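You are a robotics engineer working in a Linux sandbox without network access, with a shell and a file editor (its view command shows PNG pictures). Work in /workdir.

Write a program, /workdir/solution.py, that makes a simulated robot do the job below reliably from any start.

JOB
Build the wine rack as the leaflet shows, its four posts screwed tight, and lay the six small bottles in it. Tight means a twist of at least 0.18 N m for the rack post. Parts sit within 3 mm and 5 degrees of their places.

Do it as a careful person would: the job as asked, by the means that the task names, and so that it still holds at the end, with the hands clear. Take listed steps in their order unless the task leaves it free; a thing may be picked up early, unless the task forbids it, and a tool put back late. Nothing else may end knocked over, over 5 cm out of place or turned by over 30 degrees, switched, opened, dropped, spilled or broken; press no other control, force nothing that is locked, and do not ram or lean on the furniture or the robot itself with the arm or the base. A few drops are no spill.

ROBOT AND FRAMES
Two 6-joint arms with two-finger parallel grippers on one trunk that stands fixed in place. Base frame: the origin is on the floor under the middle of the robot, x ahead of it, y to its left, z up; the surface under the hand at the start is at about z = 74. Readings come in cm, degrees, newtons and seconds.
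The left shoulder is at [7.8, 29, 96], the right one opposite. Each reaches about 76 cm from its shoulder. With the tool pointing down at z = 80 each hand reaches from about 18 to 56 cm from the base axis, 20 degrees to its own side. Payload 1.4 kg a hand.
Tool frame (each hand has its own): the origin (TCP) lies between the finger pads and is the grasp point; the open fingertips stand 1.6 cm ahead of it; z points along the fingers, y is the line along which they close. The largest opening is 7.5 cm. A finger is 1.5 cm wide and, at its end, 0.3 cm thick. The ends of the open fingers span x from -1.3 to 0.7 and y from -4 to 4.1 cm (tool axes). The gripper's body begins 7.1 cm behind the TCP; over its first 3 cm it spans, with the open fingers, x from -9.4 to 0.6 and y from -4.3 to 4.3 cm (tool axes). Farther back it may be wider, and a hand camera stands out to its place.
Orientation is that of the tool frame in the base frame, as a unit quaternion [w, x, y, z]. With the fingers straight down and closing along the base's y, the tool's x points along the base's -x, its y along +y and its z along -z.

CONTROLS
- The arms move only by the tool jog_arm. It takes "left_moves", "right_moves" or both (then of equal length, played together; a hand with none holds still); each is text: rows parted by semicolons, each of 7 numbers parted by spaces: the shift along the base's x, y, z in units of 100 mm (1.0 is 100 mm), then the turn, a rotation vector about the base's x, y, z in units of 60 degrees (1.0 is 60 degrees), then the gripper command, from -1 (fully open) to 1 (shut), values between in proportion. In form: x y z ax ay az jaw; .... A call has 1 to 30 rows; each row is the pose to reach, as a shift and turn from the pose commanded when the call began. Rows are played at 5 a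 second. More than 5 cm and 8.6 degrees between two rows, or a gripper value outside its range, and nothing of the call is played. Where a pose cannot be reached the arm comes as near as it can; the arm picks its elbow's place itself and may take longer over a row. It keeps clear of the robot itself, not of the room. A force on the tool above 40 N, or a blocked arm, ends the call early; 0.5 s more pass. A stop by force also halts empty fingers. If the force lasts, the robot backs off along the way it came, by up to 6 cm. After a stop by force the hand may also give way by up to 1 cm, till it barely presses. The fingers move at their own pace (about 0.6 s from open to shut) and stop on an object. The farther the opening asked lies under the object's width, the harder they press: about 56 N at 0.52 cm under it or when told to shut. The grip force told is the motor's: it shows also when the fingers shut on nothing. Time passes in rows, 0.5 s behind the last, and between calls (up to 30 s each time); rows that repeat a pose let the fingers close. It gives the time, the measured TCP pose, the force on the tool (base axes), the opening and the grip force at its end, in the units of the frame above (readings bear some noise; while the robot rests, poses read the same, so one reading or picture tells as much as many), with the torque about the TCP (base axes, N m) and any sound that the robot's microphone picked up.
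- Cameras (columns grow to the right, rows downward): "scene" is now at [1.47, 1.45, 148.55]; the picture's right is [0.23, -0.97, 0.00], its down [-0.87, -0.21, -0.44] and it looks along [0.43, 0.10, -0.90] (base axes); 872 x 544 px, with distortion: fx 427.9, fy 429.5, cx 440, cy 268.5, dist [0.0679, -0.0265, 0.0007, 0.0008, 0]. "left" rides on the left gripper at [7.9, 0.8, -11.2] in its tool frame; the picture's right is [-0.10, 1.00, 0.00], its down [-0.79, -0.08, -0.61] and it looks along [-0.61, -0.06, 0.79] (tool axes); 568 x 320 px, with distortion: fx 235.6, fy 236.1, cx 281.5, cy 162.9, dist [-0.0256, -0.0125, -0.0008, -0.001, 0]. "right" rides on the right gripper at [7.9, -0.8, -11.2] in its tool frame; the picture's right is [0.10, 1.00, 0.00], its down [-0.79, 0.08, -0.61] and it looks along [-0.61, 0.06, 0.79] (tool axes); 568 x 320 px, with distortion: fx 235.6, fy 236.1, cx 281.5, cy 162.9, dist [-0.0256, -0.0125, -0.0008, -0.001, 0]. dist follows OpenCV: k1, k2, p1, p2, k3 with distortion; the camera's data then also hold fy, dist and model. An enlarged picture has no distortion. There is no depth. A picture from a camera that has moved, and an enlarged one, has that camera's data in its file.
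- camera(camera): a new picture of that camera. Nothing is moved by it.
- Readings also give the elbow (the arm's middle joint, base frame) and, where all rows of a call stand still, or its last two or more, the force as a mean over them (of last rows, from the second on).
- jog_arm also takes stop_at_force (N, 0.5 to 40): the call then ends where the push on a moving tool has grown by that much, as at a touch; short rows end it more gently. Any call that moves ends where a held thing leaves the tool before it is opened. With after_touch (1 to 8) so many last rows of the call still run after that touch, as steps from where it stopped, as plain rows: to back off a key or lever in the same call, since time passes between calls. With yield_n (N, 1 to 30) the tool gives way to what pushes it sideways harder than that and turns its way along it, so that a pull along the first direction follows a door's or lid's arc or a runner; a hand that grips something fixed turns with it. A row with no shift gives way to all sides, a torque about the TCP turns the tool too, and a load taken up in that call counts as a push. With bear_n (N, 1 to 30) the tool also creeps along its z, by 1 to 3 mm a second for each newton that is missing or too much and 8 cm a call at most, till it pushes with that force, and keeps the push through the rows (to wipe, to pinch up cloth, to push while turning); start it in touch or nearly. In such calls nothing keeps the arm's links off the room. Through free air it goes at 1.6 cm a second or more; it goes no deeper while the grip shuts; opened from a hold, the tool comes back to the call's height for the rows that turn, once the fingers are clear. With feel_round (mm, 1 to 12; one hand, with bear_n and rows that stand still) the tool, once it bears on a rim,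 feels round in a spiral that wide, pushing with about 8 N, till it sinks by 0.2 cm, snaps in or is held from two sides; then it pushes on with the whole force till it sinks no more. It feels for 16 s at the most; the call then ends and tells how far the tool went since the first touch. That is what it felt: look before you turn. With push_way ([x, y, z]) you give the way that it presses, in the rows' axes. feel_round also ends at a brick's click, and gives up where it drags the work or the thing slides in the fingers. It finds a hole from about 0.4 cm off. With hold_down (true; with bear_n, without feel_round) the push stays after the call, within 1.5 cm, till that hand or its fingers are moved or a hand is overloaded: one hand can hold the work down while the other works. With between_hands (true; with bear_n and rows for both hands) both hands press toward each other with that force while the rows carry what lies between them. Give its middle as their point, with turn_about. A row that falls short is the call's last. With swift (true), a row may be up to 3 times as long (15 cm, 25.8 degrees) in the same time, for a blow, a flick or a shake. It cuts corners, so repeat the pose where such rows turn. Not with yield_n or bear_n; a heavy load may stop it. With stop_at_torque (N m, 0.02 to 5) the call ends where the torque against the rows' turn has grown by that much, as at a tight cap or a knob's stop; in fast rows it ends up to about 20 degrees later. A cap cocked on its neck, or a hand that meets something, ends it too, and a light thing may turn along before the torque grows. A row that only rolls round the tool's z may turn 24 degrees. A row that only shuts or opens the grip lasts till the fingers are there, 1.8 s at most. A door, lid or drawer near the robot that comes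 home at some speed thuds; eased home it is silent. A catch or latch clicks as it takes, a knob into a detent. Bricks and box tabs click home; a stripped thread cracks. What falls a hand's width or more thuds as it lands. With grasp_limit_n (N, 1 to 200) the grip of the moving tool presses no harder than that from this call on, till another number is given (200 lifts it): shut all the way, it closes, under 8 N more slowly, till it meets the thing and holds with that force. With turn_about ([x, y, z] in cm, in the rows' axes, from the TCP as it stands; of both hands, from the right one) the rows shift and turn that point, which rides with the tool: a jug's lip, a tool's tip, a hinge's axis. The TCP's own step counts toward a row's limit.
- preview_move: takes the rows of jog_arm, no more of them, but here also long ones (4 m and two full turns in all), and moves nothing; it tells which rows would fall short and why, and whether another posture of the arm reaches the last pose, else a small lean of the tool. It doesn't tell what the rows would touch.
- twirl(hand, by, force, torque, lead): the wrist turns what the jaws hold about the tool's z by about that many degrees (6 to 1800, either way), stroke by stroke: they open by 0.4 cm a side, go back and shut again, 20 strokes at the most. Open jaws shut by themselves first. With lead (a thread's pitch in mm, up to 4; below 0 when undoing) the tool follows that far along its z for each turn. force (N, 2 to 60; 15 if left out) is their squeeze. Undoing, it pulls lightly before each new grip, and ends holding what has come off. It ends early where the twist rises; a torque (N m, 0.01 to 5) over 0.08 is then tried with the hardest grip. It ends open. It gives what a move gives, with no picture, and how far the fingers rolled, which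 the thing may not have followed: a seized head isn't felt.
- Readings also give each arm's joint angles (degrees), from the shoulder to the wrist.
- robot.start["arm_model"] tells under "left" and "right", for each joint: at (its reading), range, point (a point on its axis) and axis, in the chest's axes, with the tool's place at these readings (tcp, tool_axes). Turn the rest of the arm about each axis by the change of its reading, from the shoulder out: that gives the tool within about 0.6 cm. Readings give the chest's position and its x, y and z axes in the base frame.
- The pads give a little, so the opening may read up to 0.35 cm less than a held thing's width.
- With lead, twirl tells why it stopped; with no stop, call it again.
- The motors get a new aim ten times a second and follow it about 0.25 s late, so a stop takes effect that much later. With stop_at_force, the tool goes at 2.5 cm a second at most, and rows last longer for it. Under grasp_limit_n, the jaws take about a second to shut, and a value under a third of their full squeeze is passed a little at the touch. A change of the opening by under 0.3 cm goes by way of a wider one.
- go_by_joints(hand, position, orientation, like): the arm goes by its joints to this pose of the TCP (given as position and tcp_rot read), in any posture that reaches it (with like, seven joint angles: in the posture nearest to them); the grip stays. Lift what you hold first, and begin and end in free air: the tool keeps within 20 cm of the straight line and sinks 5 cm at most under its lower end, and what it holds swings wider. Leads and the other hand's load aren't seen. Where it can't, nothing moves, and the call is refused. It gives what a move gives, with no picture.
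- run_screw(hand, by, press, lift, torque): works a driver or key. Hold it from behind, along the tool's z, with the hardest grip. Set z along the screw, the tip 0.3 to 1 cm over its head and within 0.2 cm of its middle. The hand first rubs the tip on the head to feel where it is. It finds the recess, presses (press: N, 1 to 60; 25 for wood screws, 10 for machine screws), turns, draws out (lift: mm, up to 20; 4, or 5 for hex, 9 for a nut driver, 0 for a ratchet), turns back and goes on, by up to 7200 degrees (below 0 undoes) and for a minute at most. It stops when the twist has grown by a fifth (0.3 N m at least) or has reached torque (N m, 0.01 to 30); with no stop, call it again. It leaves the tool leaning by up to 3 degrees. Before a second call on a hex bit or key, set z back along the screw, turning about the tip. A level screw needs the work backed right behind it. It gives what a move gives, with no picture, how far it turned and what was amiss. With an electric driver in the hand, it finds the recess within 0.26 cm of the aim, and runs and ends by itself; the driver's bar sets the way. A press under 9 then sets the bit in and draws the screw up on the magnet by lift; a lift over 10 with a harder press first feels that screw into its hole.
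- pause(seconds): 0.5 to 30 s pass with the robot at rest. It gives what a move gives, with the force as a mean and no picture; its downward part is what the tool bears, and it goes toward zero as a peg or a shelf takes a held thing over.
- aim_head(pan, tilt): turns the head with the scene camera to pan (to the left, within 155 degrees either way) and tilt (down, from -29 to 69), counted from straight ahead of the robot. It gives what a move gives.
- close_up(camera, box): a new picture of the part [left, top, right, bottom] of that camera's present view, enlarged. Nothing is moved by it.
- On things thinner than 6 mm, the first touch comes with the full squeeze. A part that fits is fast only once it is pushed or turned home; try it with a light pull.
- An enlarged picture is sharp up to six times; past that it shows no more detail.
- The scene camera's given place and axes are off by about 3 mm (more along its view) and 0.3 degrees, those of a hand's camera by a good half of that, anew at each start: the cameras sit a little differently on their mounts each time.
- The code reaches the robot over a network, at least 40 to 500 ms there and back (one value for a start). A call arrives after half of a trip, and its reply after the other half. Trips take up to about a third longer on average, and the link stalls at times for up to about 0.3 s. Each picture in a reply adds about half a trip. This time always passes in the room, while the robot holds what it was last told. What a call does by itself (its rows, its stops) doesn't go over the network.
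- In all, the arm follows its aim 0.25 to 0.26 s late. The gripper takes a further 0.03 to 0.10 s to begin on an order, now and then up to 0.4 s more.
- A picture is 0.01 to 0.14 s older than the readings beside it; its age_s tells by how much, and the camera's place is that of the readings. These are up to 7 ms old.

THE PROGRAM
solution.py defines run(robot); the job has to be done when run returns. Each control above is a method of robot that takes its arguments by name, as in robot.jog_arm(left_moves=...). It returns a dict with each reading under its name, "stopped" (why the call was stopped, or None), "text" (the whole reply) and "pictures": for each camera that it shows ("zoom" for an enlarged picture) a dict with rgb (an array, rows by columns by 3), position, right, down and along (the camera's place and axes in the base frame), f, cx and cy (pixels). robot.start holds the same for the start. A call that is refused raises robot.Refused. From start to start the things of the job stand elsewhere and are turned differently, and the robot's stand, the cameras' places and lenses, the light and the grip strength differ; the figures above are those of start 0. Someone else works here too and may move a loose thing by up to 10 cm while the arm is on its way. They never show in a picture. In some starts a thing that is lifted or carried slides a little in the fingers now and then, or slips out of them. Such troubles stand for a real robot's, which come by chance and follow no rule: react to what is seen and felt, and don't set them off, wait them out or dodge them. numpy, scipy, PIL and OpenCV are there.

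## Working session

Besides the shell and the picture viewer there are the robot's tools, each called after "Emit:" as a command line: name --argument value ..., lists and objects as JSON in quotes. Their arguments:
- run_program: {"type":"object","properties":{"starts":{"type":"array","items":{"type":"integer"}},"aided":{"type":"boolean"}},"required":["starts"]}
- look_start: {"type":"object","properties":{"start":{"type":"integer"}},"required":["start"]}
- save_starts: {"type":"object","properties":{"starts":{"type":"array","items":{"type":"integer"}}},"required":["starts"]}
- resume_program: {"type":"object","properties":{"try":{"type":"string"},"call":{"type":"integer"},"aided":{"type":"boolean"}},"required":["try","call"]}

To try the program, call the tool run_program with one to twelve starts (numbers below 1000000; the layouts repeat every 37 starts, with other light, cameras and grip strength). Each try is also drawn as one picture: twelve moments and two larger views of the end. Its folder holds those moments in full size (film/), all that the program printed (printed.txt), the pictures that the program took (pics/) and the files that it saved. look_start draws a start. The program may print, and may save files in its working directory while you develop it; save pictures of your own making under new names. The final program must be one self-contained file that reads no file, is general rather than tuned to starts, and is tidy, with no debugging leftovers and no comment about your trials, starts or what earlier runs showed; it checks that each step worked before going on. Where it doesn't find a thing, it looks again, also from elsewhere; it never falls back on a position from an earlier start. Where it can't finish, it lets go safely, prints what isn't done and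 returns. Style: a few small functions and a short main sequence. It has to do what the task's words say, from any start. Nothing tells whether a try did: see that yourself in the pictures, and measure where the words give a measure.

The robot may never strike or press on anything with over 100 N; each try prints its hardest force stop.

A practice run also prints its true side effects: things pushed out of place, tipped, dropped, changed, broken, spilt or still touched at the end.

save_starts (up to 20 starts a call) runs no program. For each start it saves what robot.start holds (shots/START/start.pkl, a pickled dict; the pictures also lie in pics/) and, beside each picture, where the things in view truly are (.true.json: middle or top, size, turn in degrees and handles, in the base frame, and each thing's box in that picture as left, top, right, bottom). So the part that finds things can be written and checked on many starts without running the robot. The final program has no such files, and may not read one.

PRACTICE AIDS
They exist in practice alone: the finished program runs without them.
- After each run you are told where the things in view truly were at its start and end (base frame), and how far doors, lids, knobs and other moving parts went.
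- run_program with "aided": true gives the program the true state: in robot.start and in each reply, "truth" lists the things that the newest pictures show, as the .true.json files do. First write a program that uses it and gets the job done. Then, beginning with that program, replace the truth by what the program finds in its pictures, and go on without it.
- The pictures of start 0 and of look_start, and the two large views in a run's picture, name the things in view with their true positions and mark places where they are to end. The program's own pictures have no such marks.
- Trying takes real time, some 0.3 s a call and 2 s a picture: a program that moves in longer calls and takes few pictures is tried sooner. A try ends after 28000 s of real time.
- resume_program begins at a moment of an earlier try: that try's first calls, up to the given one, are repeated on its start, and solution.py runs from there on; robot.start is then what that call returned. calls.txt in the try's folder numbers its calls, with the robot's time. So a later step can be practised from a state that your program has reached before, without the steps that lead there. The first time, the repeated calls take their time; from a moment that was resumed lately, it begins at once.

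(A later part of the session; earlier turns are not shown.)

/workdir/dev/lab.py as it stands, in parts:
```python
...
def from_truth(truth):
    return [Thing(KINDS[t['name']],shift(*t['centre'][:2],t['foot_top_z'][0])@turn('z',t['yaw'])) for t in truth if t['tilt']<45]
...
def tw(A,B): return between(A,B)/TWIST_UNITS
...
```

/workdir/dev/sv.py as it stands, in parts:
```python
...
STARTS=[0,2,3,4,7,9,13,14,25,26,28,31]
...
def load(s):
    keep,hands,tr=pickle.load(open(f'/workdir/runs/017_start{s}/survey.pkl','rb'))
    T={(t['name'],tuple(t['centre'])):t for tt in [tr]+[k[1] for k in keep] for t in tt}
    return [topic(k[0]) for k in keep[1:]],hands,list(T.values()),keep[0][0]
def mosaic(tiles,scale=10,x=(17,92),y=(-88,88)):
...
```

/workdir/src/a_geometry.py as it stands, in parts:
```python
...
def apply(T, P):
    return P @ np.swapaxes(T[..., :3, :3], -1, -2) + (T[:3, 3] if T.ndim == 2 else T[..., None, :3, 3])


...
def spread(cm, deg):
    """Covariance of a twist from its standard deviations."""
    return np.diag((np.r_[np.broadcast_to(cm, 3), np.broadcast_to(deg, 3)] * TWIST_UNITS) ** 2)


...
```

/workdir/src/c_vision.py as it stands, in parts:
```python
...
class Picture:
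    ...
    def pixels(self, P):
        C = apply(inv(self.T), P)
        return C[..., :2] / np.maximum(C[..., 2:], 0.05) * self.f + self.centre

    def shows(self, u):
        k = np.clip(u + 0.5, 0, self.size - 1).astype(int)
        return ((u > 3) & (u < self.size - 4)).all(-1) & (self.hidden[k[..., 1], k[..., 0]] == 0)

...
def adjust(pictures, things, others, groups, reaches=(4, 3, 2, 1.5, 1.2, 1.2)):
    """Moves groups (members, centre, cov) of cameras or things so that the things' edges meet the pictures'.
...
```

```bash
cd /workdir; cat src/e_cell.py dev/lab.py dev/sv.py solution.py
```

```text
# ---------------------------------------------------------------- the cell: what is where, looking at it, and moving through it

def block(name, size, T):
    return Thing(Kind(name, size, [Slab(size, 0.05)]), T)


class Cell:
    def __init__(self, robot):
        self.link = Link(robot)
        self.arms = [Arm(self.link, name) for name in SIDE]
        self.things, self.boards = [], []
        self.fixed = [block('trunk', (40, 90, 30), shift(-3.5, 0, 58.5)), block('neck', (16, 16, 70), shift(0, 0, 88))]
        self.fixed += [block('shoulder', (13, 13, 12), shift(6, y, 88)) for y in (-30, 30)]
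        self.head, self.head_fix = None, np.eye(4)

    # -------- looking

    def head_picture(self, points, zoom=6.0):
        """An enlarged picture from the head that holds these points, with the arms masked."""
        u = self.head.pixels(points)
        half = np.array([1.6, 1]) * min(272, max(272 / zoom, *(np.ptp(u, axis=0) / [3.2, 2] + 4)))
        middle = np.clip((u.min(0) + u.max(0)) / 2, half, [872, 544] - half)
        picture = self.link.picture('scene', np.r_[middle - half, middle + half])
        picture.T = self.head_fix @ picture.T
        for arm in self.arms:
            centres, radii = arm.balls(arm.q)
            depth = apply(inv(picture.T), centres)[:, 2]
            for u, r in zip(picture.pixels(centres), picture.f * radii / depth):
                cv2.circle(picture.hidden, tuple(u.astype(int)), int(abs(r)) + 3, 1, -1)
        return picture

    # -------- moving

    def gaps(self, centres, radii, skip=()):
        """For the table and each obstacle, how far each set of balls keeps from it."""
        low, high = centres.reshape(-1, 3).min(0) - 9, centres.reshape(-1, 3).max(0) + 9
        gaps = {None: (centres[..., 2] - TABLE - radii).min(-1)}
        for thing in self.fixed + self.boards + self.things:
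            reach = np.abs(thing.T[:3, :3]) @ thing.kind.size / 2
            if thing not in skip and (thing.middle + reach > low).all() and (thing.middle - reach < high).all():
                gaps[thing] = (thing.dist(centres, 9.0) - radii).min(-1)
        return gaps

    def clearance(self, arm, q):
        load = arm.held and (arm.held.kind, arm.grip)
        return np.min(list(self.gaps(*arm.balls(q, None, load), [arm.held]).values()), 0)

    def route(self, arm, goal):
        """Joint angles to pass through to the goal, clear of everything."""
        ends = np.array([arm.q, goal])
        tight = self.clearance(arm, ends)
        weight = np.array([1, 1, 0.8, 0.5, 0.45, 0.3])

        def free(a, b):
            q = np.linspace(a, b, 2 + int(np.abs((b - a) * weight).sum() / 2))
            need = np.minimum(2.2, (tight - 0.3 + 0.05 * np.abs((q[:, None] - ends) * weight).sum(-1)).min(1))
            return (self.clearance(arm, q) > need).all()

        def grow(tree, target):
            near = min(tree, key=lambda path: norm((path[-1] - target) * weight))
            q = near[-1] + (target - near[-1]) * min(1, 20 / norm((target - near[-1]) * weight))
            if free(near[-1], q):
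                tree.append(near + [q])
                return tree[-1]

        if free(*ends):
            return [goal]
        trees = [[ends[0]]], [[goal]]
        for k in range(1200):
            target = ends[0] + RNG.uniform() * (goal - ends[0]) + RNG.normal(size=6) * RNG.uniform(5, 20 + k / 10) - [0, 8, 4, 0, 0, 0]
            new = grow(trees[k % 2], np.clip(target, LOWEST + 6, HIGHEST - 6))
            if new:
                other = min(trees[1 - k % 2], key=lambda path: norm((path[-1] - new[-1]) * weight))
                if free(new[-1], other[-1]):
                    path = (new + other[::-1])[::1 - 2 * (k % 2)]
                    break
        else:
            raise Trouble(f'no free way for the {arm.name} arm')
        for _ in range(25):
            i, j = np.sort(RNG.integers(len(path) - 1, size=2))
            a, b = (path[k] + RNG.uniform() * (path[k + 1] - path[k]) for k in (i, j))
            if i < j and free(a, b):
                path[i + 1:j + 1] = [a, b]
        return path[1:]

    def travel(self, arm, goal):
        arm.forget_posture(norm(goal - arm.q))
        arm.follow(self.route(arm, goal))
"""experiment support: the library plus truth-based set-up and picture dumps"""
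import glob,pickle,time,os
for _f in sorted(glob.glob('/workdir/src/[a-z]_*.py')): exec(compile(open(_f).read(),_f,'exec'))
np.set_printoptions(precision=2,suppress=True,linewidth=170)
KINDS={'slate base':BASE,'cross tie':TIE,'rack post':POST,'small merlot bottle':BOTTLE,'neck rail':NECK_RAIL,'bottle rail':BOTTLE_RAIL}
def from_truth(truth):
    return [Thing(KINDS[t['name']],shift(*t['centre'][:2],t['foot_top_z'][0])@turn('z',t['yaw'])) for t in truth if t['tilt']<45]
def overlay(pic,things,k=1.5):
    im=cv2.resize(pic.rgb[...,::-1],None,fx=k,fy=k,interpolation=cv2.INTER_CUBIC)
    for c in cv2.findContours(pic.hidden,cv2.RETR_LIST,cv2.CHAIN_APPROX_NONE)[0]: cv2.polylines(im,[(c*k).astype(np.int32)],True,(255,128,0),1)
    for t in things:
        for p in (pic.project(t.T,*t.edges(pic.eye,things))[1]+.5)*k-.5: cv2.circle(im,tuple(np.round(p*8).astype(int)),8,(0,255,0),-1,cv2.LINE_AA,3)
    return im
_n=[0]
def dump(pic,things,tag,k=1.5):
    _n[0]+=1;cv2.imwrite(f'o{_n[0]:03d}_{tag}.jpg',overlay(pic,things,k))
def tw(A,B): return between(A,B)/TWIST_UNITS
def setup(robot):
    c=Cell(robot);c.things=from_truth(robot.start['truth'])
    for a in c.arms: sync(a)
    for step in (0,1):
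        plans=[a.paced([a.aim+[0,-12,0,-8,0,0] if step==0 else PARK],4) for a in c.arms];n=max(map(len,plans));plans=[p+p[-1:]*(n-len(p)) for p in plans]
        for k in range(0,n,30):
            c.link('jog_arm',**{a.name+'_moves':a.rows(p[k:k+30]) for a,p in zip(c.arms,plans)})
            for a,p in zip(c.arms,plans): a.aim=p[k:k+30][-1]
    c.link('aim_head',pan=0,tilt=60)
    r=c.link('camera',camera='scene');s=r['pictures']['scene'];T=shift(*s['position']);T[:3,:3]=np.c_[s['right'],s['down'],s['along']]
    c.head=Picture(s['rgb'],T,s['f'],(s['cx'],s['cy']));c.things=from_truth(r['truth']);b=c.things[0].T[:3,3]
    pics=[c.head_picture(np.array([[20,b[1]+y,74],[52,b[1]+y,80]]),2.5) for y in (-30,0,30)]
    T0=pics[0].T
    adjust(pics,c.things,c.things,[(pics,T0[:3,3],spread(.4,.4))],(10,8,5,3,2,1.5))
    adjust(pics,c.things,c.things,[(pics,T0[:3,3],spread(.2,.2))]+[([t],t.T[:3,3],spread([.05,.05,.005],[.01,.01,.4])) for t in c.things],(2,1.5,1.2))
    c.head_fix=pics[0].T@inv(T0);c.head.T=c.head_fix@c.head.T
    return c
def look(c,arm,tag='look',thing=None):
    pic=arm.picture();T=arm.T;T0=pic.T;fixed=[t for t in c.things if t is not arm.held and norm(t.middle-T[:3,3])<45]
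    H,cov=arm.pose_doubt()
    G=search(pic,fixed,c.things,T[:3,3],cov*1.5);pic.T=inv(G)@pic.T
    x,post=adjust([pic],fixed,c.things,[([pic],T[:3,3],cov)])
    arm.learn(pic.T@inv(T0)@T,post)
    print(tag,'moved',tw(T,arm.T),'off',arm.offset,'sup',np.round([support(pic,t,c.things)[0] for t in fixed],1))
    if arm.held:
        h=arm.held;G=search(pic,[h],c.things,arm.T[:3,3],spread(.3,2));h.T=G@h.T
        adjust([pic],[h],c.things,[([h],arm.T[:3,3],spread(.3,2))])
        g=inv(arm.T)@h.T;print('  in hand',tw(inv(arm.grip),inv(g)),support(pic,h,c.things));arm.grip=g
    dump(pic,c.things,tag);return pic
def settle(arm,T,n=4,tol=.15):
    for k in range(n):
        q=arm.joints(T);e=tw(T,arm.T);print('   settle',k,e,'dq',arm.q-q,'lead',arm.aim-arm.reading)
        if norm(e[:3])<tol and norm(e[3:])<.6 or k==n-1: break
        arm.follow([q])
def sync(arm):
    n=arm.link.now;arm.link('go_by_joints',hand=arm.name,position=n[arm.name+'_position'],orientation=n[arm.name+'_tcp_rot'],like=n[arm.name+'_joint angles'])
    arm.aim=np.delete(n[arm.name+'_joint angles'],2);arm.jaw=arm.width if not arm.held else 0
def wiggle(arm,aim,amp,n=28):
    t=np.arange(1,n+1)[:,None]
    return list(aim+amp*np.sin(2*np.pi*t/np.array([4.3,5.2,6.1,4.7,3.9,7.3])+np.arange(6)))+[aim]
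def head_fit(c,th,tag,cov=None):
    cov=spread(.3,1) if cov is None else cov
    pic=c.head_picture(apply(th.T,th.kind.balls[:,:3]))
    T0=th.T;G=search(pic,[th],c.things,th.middle,cov);th.T=G@th.T
    adjust([pic],[th],c.things,[([th],th.middle,cov)]);print('  head',tw(T0,th.T),support(pic,th,c.things));dump(pic,c.things,tag,1);T=th.T;th.T=T0;return T
def brief(r,h): return ' | '.join(l for l in r['text'].split('\n') if not l.startswith(('chest','head','left' if h=='right' else 'right',h+'_elbow',h+'_tcp')))
ALLKINDS={k.name:k for k in KINDS.values()}
import copy
def snapshot(c):
    return copy.deepcopy(dict(things=[(t.kind.name,t.T) for t in c.things],head_fix=c.head_fix,head=c.head and (c.head.T,c.head.f,c.head.centre),
        arms=[{**{k:v for k,v in a.__dict__.items() if k not in('link','held')},'held':c.things.index(a.held) if a.held else None} for a in c.arms]))
STATES={};CELL=[]
_call=Link.__call__
def _logged(self,control,**kw):
    if CELL: STATES[self.now['t']]=snapshot(CELL[0]);pickle.dump(STATES,open('states.pkl','wb'))
    r=_call(self,control,**kw)
    odd=[l for l in r['text'].split('\n') if not l.startswith(('t:','left_','right_','chest','head','truth')) and 'joints allow' not in l]
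    if odd and control not in('close_up','camera'): print('   >>',r.get('t'),control,odd)
    return r
Link.__call__=_logged
_init=Cell.__init__
def _made(self,robot): _init(self,robot);CELL[:]=[self]
Cell.__init__=_made
def restore(robot,folder):
    S=pickle.load(open(f'/workdir/runs/{folder}/states.pkl','rb'));t=min(S,key=lambda t:abs(t-robot.start['t']));s=S[t];print('restored',t,robot.start['t'])
    c=Cell(robot);c.things=[Thing(ALLKINDS[k],T) for k,T in s['things']];c.head_fix=s['head_fix'];c.head=Picture(np.zeros((544,872,3),np.uint8),*s['head'])
    for a,d in zip(c.arms,s['arms']): a.__dict__.update(d);a.held=None if d['held'] is None else c.things[d['held']]
    return c
from lab import *
STARTS=[0,2,3,4,7,9,13,14,25,26,28,31]
def topic(p):
    T=shift(*p['position']);T[:3,:3]=Rotation.from_matrix(np.c_[p['right'],p['down'],p['along']]).as_matrix();return Picture(p['rgb'],T,p['f'],(p['cx'],p['cy']))
def load(s):
    keep,hands,tr=pickle.load(open(f'/workdir/runs/017_start{s}/survey.pkl','rb'))
    T={(t['name'],tuple(t['centre'])):t for tt in [tr]+[k[1] for k in keep] for t in tt}
    return [topic(k[0]) for k in keep[1:]],hands,list(T.values()),keep[0][0]
def mosaic(tiles,scale=10,x=(17,92),y=(-88,88)):
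    eye=tiles[0].eye;T=shift(*eye)@turn('z',-90)@turn('x',180);f=scale*(eye[2]-TABLE)
    size=(int((y[1]-y[0])*scale),int((x[1]-x[0])*scale));c=((y[1]-eye[1])*scale,(x[1]-eye[0])*scale)
    K=lambda f,c:np.array([[f,0,c[0]],[0,f,c[1]],[0,0,1]])
    rgb=np.zeros((size[1],size[0],3),np.uint8);best=np.zeros(size[::-1],np.float32)
    for t in tiles:
        H=K(f,c)@T[:3,:3].T@t.T[:3,:3]@inv(K(t.f,t.centre))
        w=cv2.warpPerspective(cv2.distanceTransform(np.pad(np.ones(t.size[::-1]-2,np.uint8),1),cv2.DIST_L2,3),H,size)
        m=w>best;rgb[m]=cv2.warpPerspective(t.rgb,H,size,flags=cv2.INTER_CUBIC)[m];best=np.maximum(best,w)
    p=Picture(rgb,T,f,c);p.hidden[best<3]=1;return p
if __name__=='__main__':
    ims=[]
    for s in (3,14,25):
        tiles,hands,tr,full=load(s);m=mosaic(tiles);ims.append(cv2.resize(m.rgb[...,::-1],None,fx=.8,fy=.8,interpolation=cv2.INTER_AREA))
    cv2.imwrite('t.png',np.vstack(ims))
import sys;sys.path.insert(0,'/workdir/dev')
from lab import *
def run(robot):
    c=Cell(robot);t0=time.time()
    for a in c.arms: a.play([a.aim+[0,-12,0,-8,0,0]],4)
    for a in c.arms: a.play([PARK],4)
    c.link('aim_head',pan=0,tilt=60)
    keep=[]
    def shot(box):
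        r=c.link('close_up',camera='scene',box=[int(v) for v in box]);p=next(iter(r['pictures'].values()));keep.append((p,r['truth']));return p
    r=c.link('camera',camera='scene');keep.append((r['pictures']['scene'],r['truth']))
    p=keep[0][0];T=shift(*p['position']);T[:3,:3]=np.c_[p['right'],p['down'],p['along']];c.head=Picture(p['rgb'],T,p['f'],(p['cx'],p['cy']))
    u=c.head.pixels(np.array([(x,y,z) for x in(19,82) for y in(-76,76) for z in(74,)],float));lo,hi=np.maximum(u.min(0),0),np.minimum(u.max(0),[872,544])
    w=(hi[0]-lo[0]+16)/3;h=w/1.6;print(lo,hi,w,h)
    for y in (hi[1]-h,max(0,hi[1]-2*h+8)):
        for x in np.linspace(lo[0],hi[0]-w,3): shot([x,y,x+w,y+h])
    hands=[]
    for a in c.arms:
        for x,y,roll in ((30,30,100),(30,30,-100)):
            q=a.joints(shift(x,y*a.side,101)@turn('z',roll)@turn('y',180));q[3]=min(q[3],80);a.play([q],4)
            r=c.link('close_up',camera=a.name,box=[0,0,568,320]);hands.append((a.name,next(iter(r['pictures'].values())),{k:v for k,v in c.link.now.items() if k!='pictures'}))
        a.play([PARK],4)
    pickle.dump((keep,hands,robot.start['truth']),open('survey.pkl','wb'));print('real',time.time()-t0,t0)
```

View /workdir/start0/pics/000_scene.png

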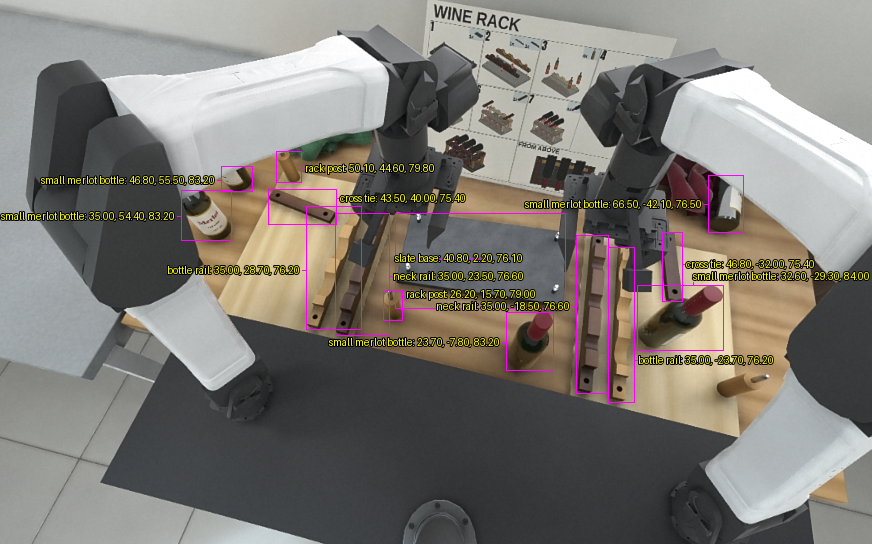

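View /workdir/dev/lay0.png

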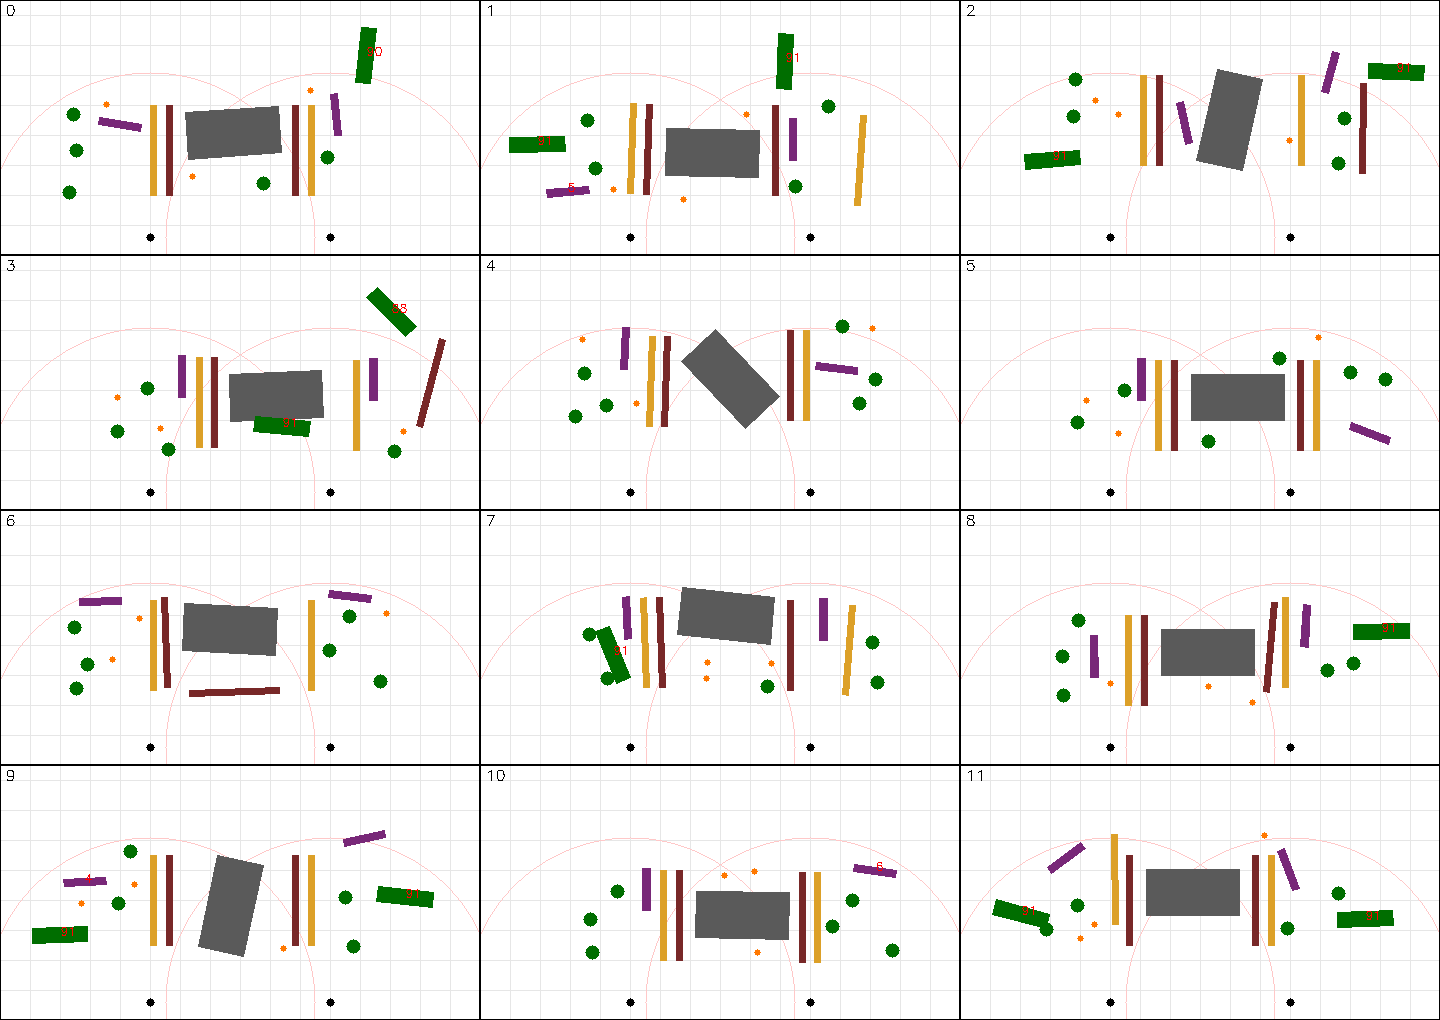

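View /workdir/dev/lay1.png

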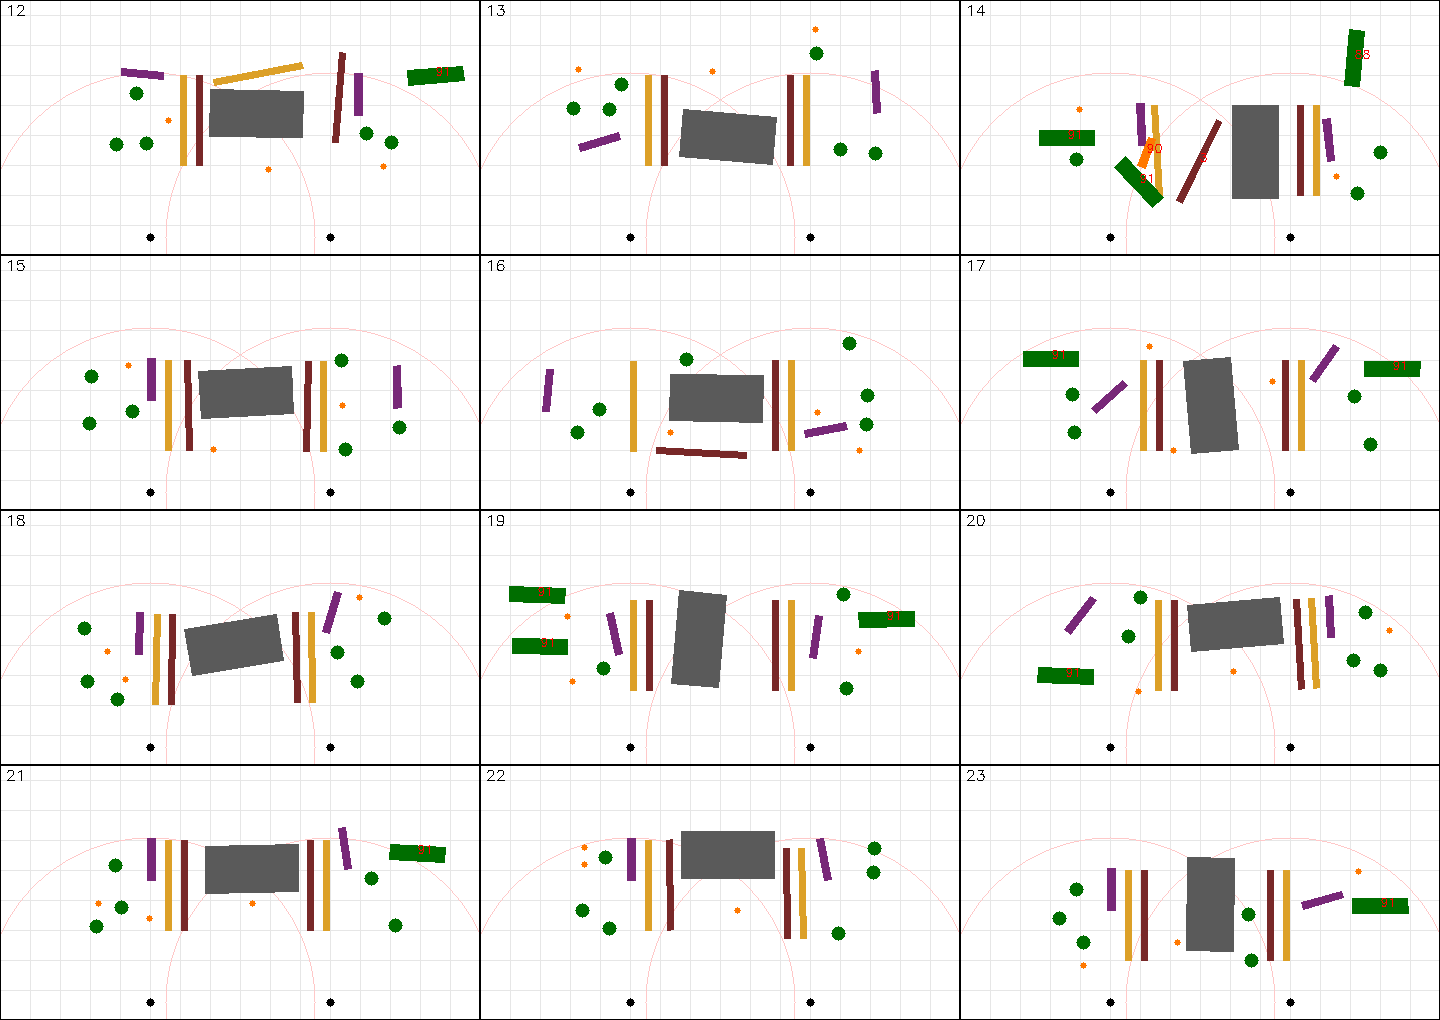

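View /workdir/dev/lay2.png

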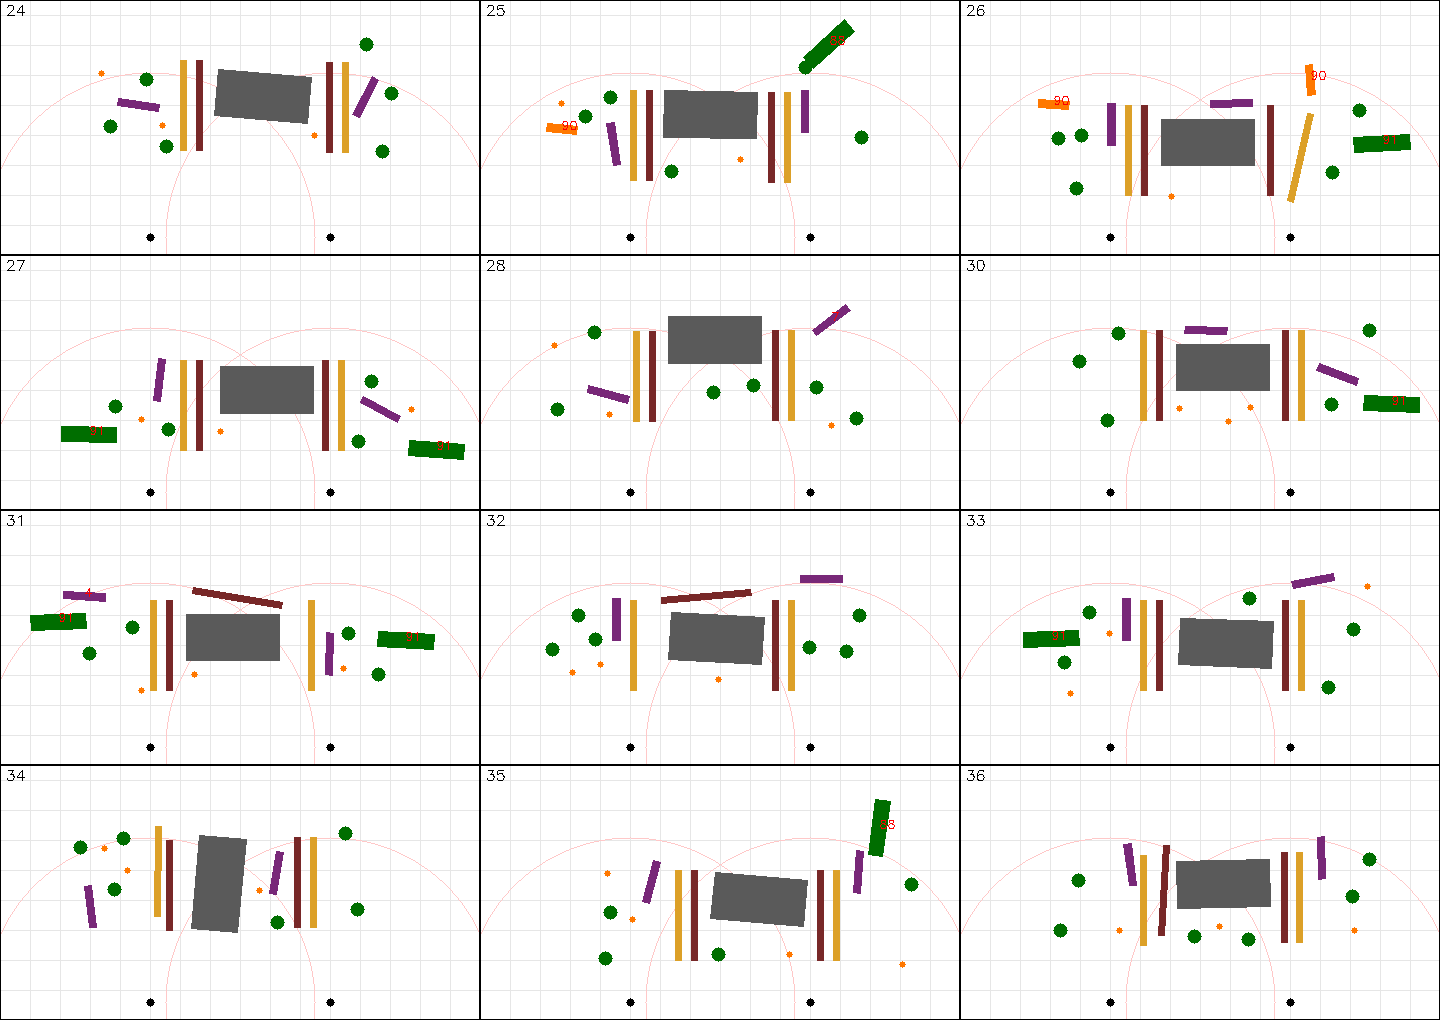

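View /workdir/dev/t.png

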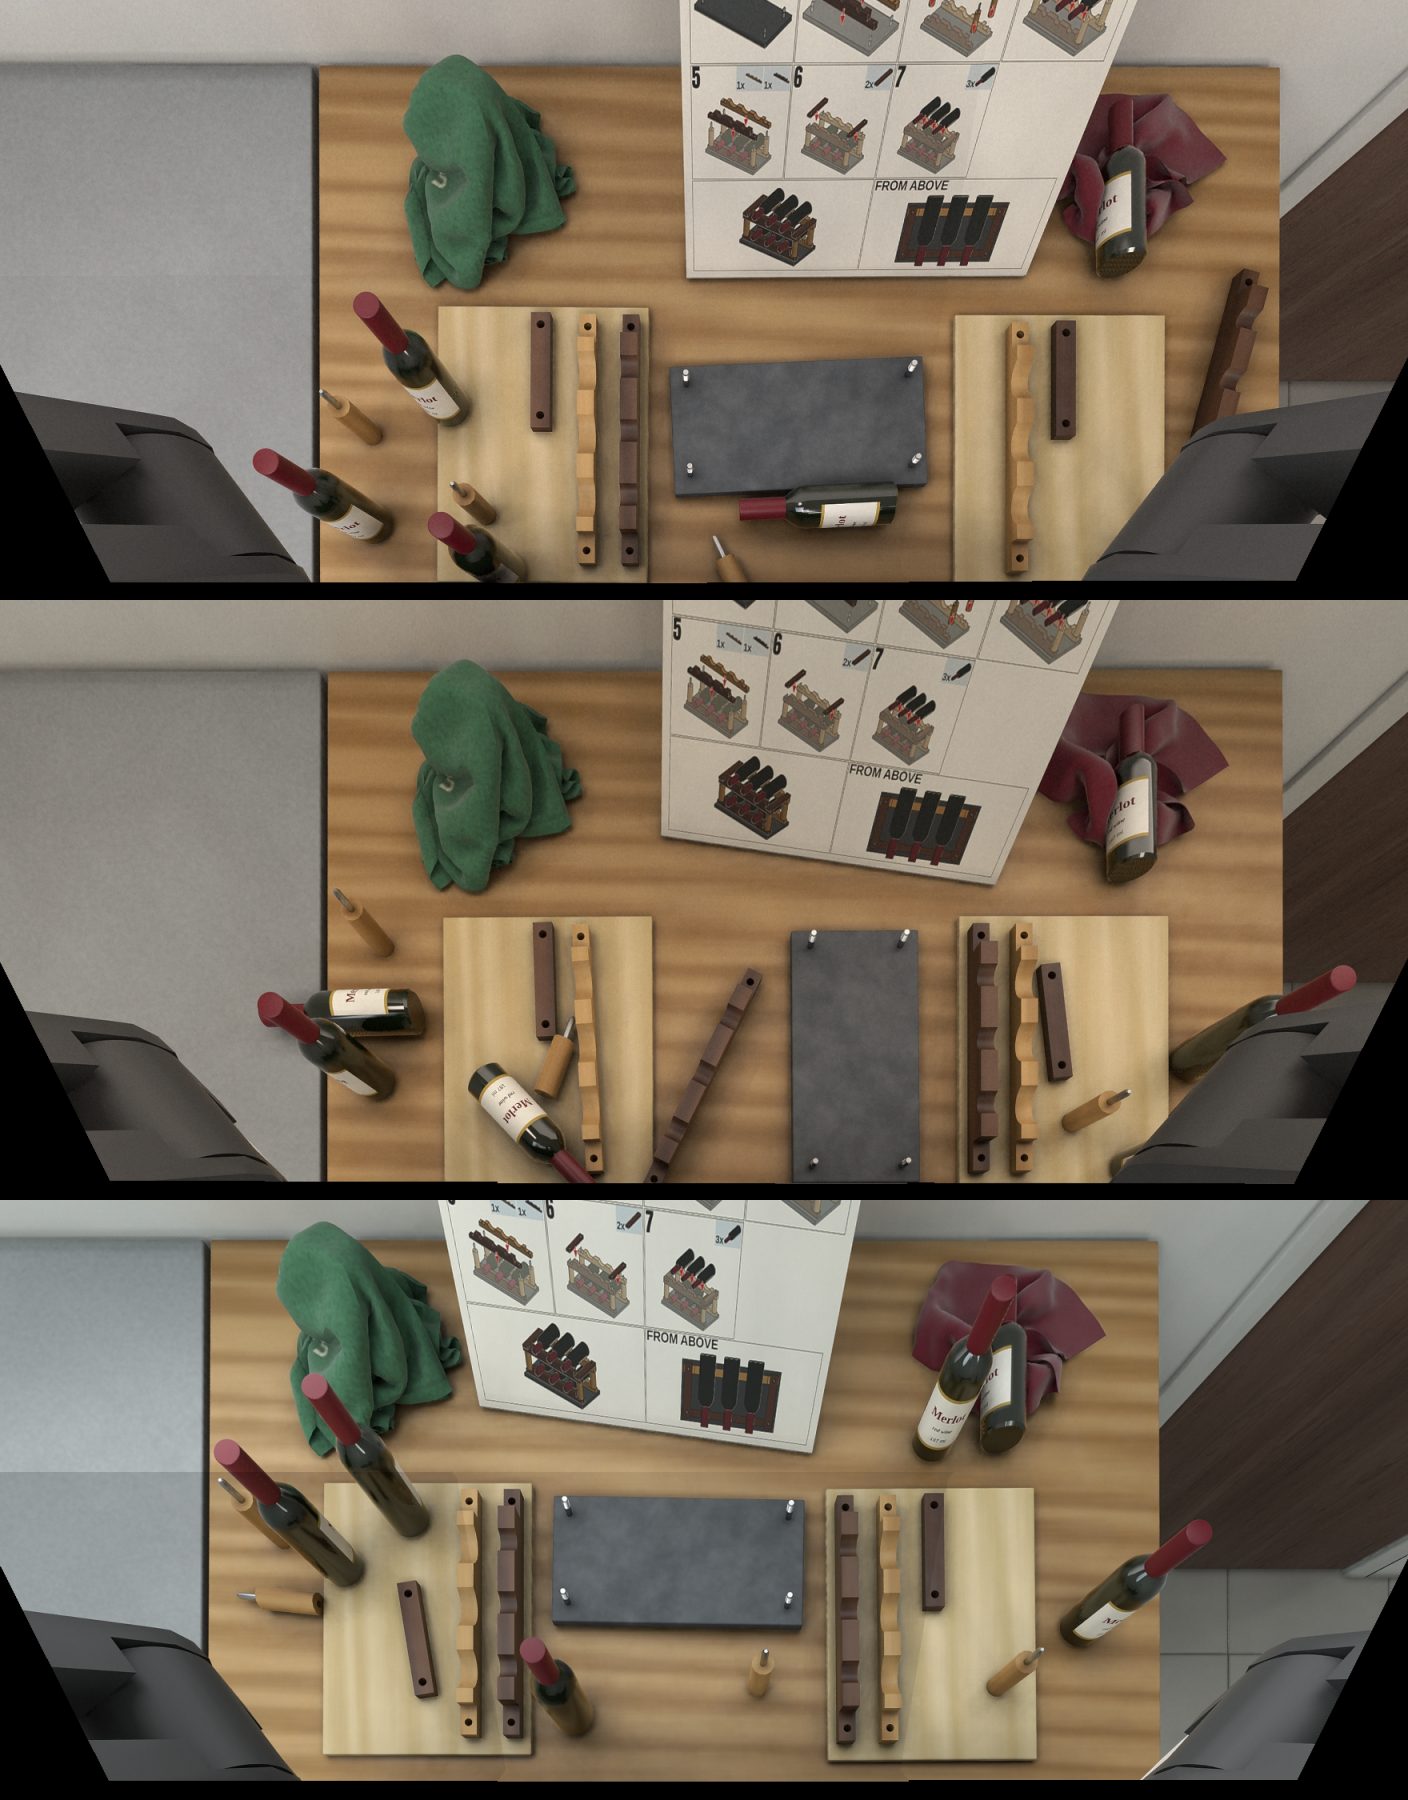

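```bash
cd /workdir/dev
cat > t1.py <<'E'
from sv import *
for s in STARTS:
    tiles,hands,tr,full=load(s)
    U={}
    for t in tr: U[(t['name'],round(t['centre'][0]),round(t['centre'][1]))]=t
    import collections
    n=collections.Counter(k[0] for k in U)
    print(s,len(U),dict((k.split()[-1] if 'rail' not in k else k,v) for k,v in n.items()),[(k[0].split()[-1],k[1],k[2],U[k]['tilt']) for k in U if k[1]<23], sorted(set(t['foot_top_z'][0] for t in U.values())), tiles[0].size, round(tiles[0].f))
print(tr[0]);print([t for t in tr if t['tilt']>45][:1])
E
python t1.py; cat layouts.py | head -20
```

```text
0 16 {'base': 1, 'neck rail': 2, 'bottle rail': 2, 'tie': 2, 'bottle': 6, 'post': 3} [('bottle', 21, 57, 0)] [73.3, 74.0, 74.8] [872 545] 1279
2 16 {'base': 1, 'neck rail': 2, 'bottle rail': 2, 'tie': 2, 'bottle': 6, 'post': 3} [] [73.4, 74.0, 74.8] [872 545] 1254
3 17 {'base': 1, 'neck rail': 2, 'bottle rail': 2, 'tie': 2, 'bottle': 6, 'post': 4} [('bottle', 20, 24, 0), ('bottle', 19, -52, 0), ('post', 20, -4, 90)] [73.5, 73.9, 74.0, 74.8] [872 545] 1254
4 16 {'base': 1, 'neck rail': 2, 'bottle rail': 2, 'tie': 2, 'bottle': 6, 'post': 3} [] [74.0, 74.8] [872 545] 1258
7 16 {'base': 1, 'neck rail': 2, 'bottle rail': 2, 'tie': 2, 'bottle': 6, 'post': 3} [] [74.0, 74.2, 74.8] [872 545] 1328
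9 16 {'base': 1, 'neck rail': 2, 'bottle rail': 2, 'tie': 2, 'bottle': 6, 'post': 3} [] [72.8, 73.4, 74.0, 74.8] [872 545] 1250
13 16 {'base': 1, 'neck rail': 2, 'bottle rail': 2, 'tie': 2, 'bottle': 6, 'post': 3} [] [74.0, 74.8] [872 545] 1253
14 16 {'base': 1, 'neck rail': 2, 'bottle rail': 2, 'tie': 2, 'bottle': 6, 'post': 3} [('bottle', 20, -52, 0)] [72.7, 73.5, 74.0, 74.2, 74.3, 74.8] [872 545] 1259
25 16 {'base': 1, 'neck rail': 2, 'bottle rail': 2, 'tie': 2, 'bottle': 6, 'post': 3} [] [73.5, 73.9, 74.0, 74.8] [872 545] 1255
26 16 {'base': 1, 'neck rail': 2, 'bottle rail': 2, 'tie': 2, 'bottle': 6, 'post': 3} [('bottle', 22, 41, 0), ('post', 20, 10, 0)] [72.7, 73.7, 74.0, 74.8] [872 545] 1250
28 16 {'base': 1, 'neck rail': 2, 'bottle rail': 2, 'tie': 2, 'bottle': 6, 'post': 3} [] [74.0, 74.8] [872 545] 1260
31 16 {'base': 1, 'neck rail': 2, 'bottle rail': 2, 'tie': 2, 'bottle': 6, 'post': 3} [] [72.9, 73.4, 74.0, 74.8] [872 545] 1322
{'name': 'slate base', 'centre': [42.5, 2.5, 76.1], 'size': [31.0, 15.6, 4.2], 'yaw': -90.0, 'tilt': 0, 'foot_top_z': [74.0, 78.2]}
[{'name': 'small merlot bottle', 'centre': [47.7, 60.5, 76.3], 'size': [5.0, 5.0, 18.5], 'yaw': -178.0, 'tilt': 91, 'foot_top_z': [72.9, 79.8]}]
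import json,glob,numpy as np,cv2
def things(s):
    T={}
    for c in ['scene','left','right']:
        for t in json.load(open(f'/workdir/shots/{s}/pics/000_{c}.true.json'))['things']:
            T[(t['name'],tuple(t['centre']))]=t
    return list(T.values())
def draw(T,title,sc=3):
    W,H=int(160*sc),int(85*sc)
    im=np.full((H,W,3),255,np.uint8)
    P=lambda x,y:(int((80-y)*sc),int((85-x)*sc))
    for x in range(0,85,10): cv2.line(im,P(x,80),P(x,-80),(230,230,230))
    for y in range(-80,81,10): cv2.line(im,P(0,y),P(85,y),(230,230,230))
    for sy in (30,-30):
        cv2.circle(im,P(6,sy),4,(0,0,0),-1)
        cv2.circle(im,P(6,sy),int(55*sc),(200,200,255),1)
    col={'slate base':(90,90,90),'neck rail':(40,40,120),'bottle rail':(40,160,220),'cross tie':(120,40,120),'rack post':(0,120,255),'small merlot bottle':(0,110,0)}
    for t in T:
        x,y,z=t['centre'];a=np.radians(t['yaw']);c=col.get(t['name'],(255,0,0))
        u=np.array([np.cos(a),np.sin(a)]);v=np.array([-u[1],u[0]])
```

```bash
cd /workdir/dev; cat > t1.py <<'E'
from sv import *
def tone(rgb):
    l=np.log(rgb.astype(np.float32)+6);return np.stack([l.mean(-1),l[...,0]-l[...,1],l[...,1]-l[...,2]],-1)
S={}
def add(k,v): S.setdefault(k,[]).append(v)
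for s in STARTS:
    tiles,hands,tr,full=load(s);m=mosaic(tiles);th=from_truth(tr);T0=m.T
    adjust([m],th,th,[([m],T0[:3,3],spread(.4,.4))],(10,8,5,3,2,1.5))
    t=tone(cv2.blur(m.rgb,(3,3)))
    def at(P):
        u=m.pixels(np.array(P,float));u=u[m.shows(u)].astype(int);return t[u[:,1],u[:,0]]
    g=np.array([(x,y,74) for x in np.linspace(22,60,39) for y in np.linspace(-55,55,111)])
    c=at(g);w=c[(c[:,1]>.15)&(c[:,2]>.2)];ref=np.median(w,0);print(s,ref,tw(T0,m.T))
    b=th[0].T[:3,3]
    add('all',c-ref)
    for k in th:
        n=k.kind.name
        if n=='base': add(n,at(apply(k.T,np.array([(x,y,1.5) for x in range(-12,13,2) for y in range(-6,7,2)])))-ref)
        elif n=='bottle':
            add('cap',at(apply(k.T,np.array([(0,0,z) for z in np.linspace(14.5,18.4,8)])))-ref);add('body',at(apply(k.T,np.array([(0,0,z) for z in np.linspace(1,8,8)])))-ref)
        elif n=='post': add(n,at(apply(k.T,np.array([(0,0,z) for z in np.linspace(.5,6,8)])))-ref);add('pin',at(apply(k.T,np.array([(0,0,z) for z in np.linspace(8.8,9.6,3)])))-ref)
        elif n=='cross tie': add(n,at(apply(k.T,np.array([(x,0,1.2) for x in np.linspace(-4,4,8)])))-ref)
        else: add(n,at(apply(k.T,np.array([(x,0,1.8) for x in np.linspace(-12,12,24)])))-ref)
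    add('table',at([(x,y,74) for x in np.linspace(62,80,10) for y in (22,55)])-ref)
for k,v in S.items():
    v=np.vstack(v);print(k,np.percentile(v,[3,10,50,90,97],axis=0).T.tolist().__repr__()[:0],*np.percentile(v,[3,10,50,90,97],axis=0).T)
im=np.full((700,1400,3),255,np.uint8);cols=dict(all=(200,200,200),base=(90,90,90),cap=(0,0,255),body=(0,120,0),post=(0,120,255),pin=(255,0,0));cols.update({'cross tie':(120,40,120),'neck rail':(40,40,120),'bottle rail':(0,220,220),'table':(255,255,0)})
for k,v in S.items():
    for p in np.vstack(v):
        cv2.circle(im,(int(300+p[1]*400),int(300-p[2]*400)),1,cols[k],-1);cv2.circle(im,(int(1150+p[0]*250),int(300-p[2]*400)),1,cols[k],-1)
cv2.imwrite('t.png',im)
E
python t1.py
```

```text
0 [4.79 0.19 0.29] [-0.12 -0.05 -0.54 -0.06  0.12 -0.08]
2 [4.52 0.17 0.36] [-0.5   0.3   0.46 -0.08  0.07 -0.  ]
3 [4.72 0.24 0.35] [ 0.16 -0.42 -0.03 -0.11  0.21  0.01]
4 [4.79 0.24 0.37] [ 0.43  0.05 -0.17  0.09  0.05  0.21]
7 [4.89 0.21 0.33] [ 0.45  0.05  0.05 -0.    0.1   0.11]
9 [4.71 0.22 0.27] [ 0.23  0.02 -0.34 -0.14 -0.09 -0.22]
13 [4.62 0.21 0.31] [0.09 0.01 0.2  0.2  0.56 0.02]
14 [4.71 0.25 0.36] [-0.26  0.1   0.1  -0.   -0.06 -0.04]
25 [4.78 0.19 0.32] [ 0.   -0.02  0.3   0.01 -0.3   0.03]
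26 [4.61 0.16 0.28] [ 0.42 -0.1  -0.14 -0.09 -0.11 -0.01]
28 [4.88 0.2  0.32] [ 0.24 -0.26  0.1  -0.23  0.06 -0.07]
31 [4.83 0.23 0.35] [-0.07 -0.48 -0.6   0.13  0.28 -0.27]
all  [-0.98 -0.56  0.02  0.38  0.5 ] [-0.25 -0.22 -0.04  0.03  0.07] [-0.36 -0.33 -0.05  0.04  0.1 ]
base  [-0.29 -0.25 -0.17 -0.06  0.1 ] [-0.29 -0.27 -0.23 -0.21 -0.21] [-0.43 -0.37 -0.34 -0.32 -0.31]
neck rail  [-1.17 -0.92 -0.33 -0.14 -0.09] [-0.15 -0.05  0.    0.11  0.17] [-0.31 -0.25 -0.2  -0.08  0.03]
bottle rail  [-0.3  -0.02  0.18  0.34  0.48] [-0.05 -0.02  0.    0.03  0.05] [-0.06 -0.    0.04  0.1   0.12]
cross tie  [-0.61 -0.51 -0.28 -0.13  0.05] [-0.06 -0.05  0.01  0.07  0.09] [-0.3  -0.25 -0.2  -0.14 -0.11]
cap  [-1.15 -1.08 -0.83 -0.18 -0.  ] [-0.2   0.26  0.66  0.79  0.83] [-0.5  -0.44 -0.38 -0.31 -0.28]
body  [-1.75 -1.28 -0.79  0.38  0.5 ] [-0.41 -0.2  -0.13 -0.03 -0.01] [-0.31 -0.26  0.02  0.18  0.25]
post  [-0.77 -0.57 -0.32  0.06  0.16] [-0.15  0.01  0.07  0.13  0.16] [-0.32  0.02  0.17  0.26  0.29]
pin  [-0.59 -0.52 -0.23  0.09  0.23] [-0.21 -0.19 -0.11 -0.05 -0.03] [-0.33 -0.29 -0.17 -0.07 -0.05]
table  [-0.89 -0.45  0.18  0.51  0.63] [-0.58 -0.26 -0.02  0.02  0.04] [-0.4  -0.32 -0.03  0.04  0.07]
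```

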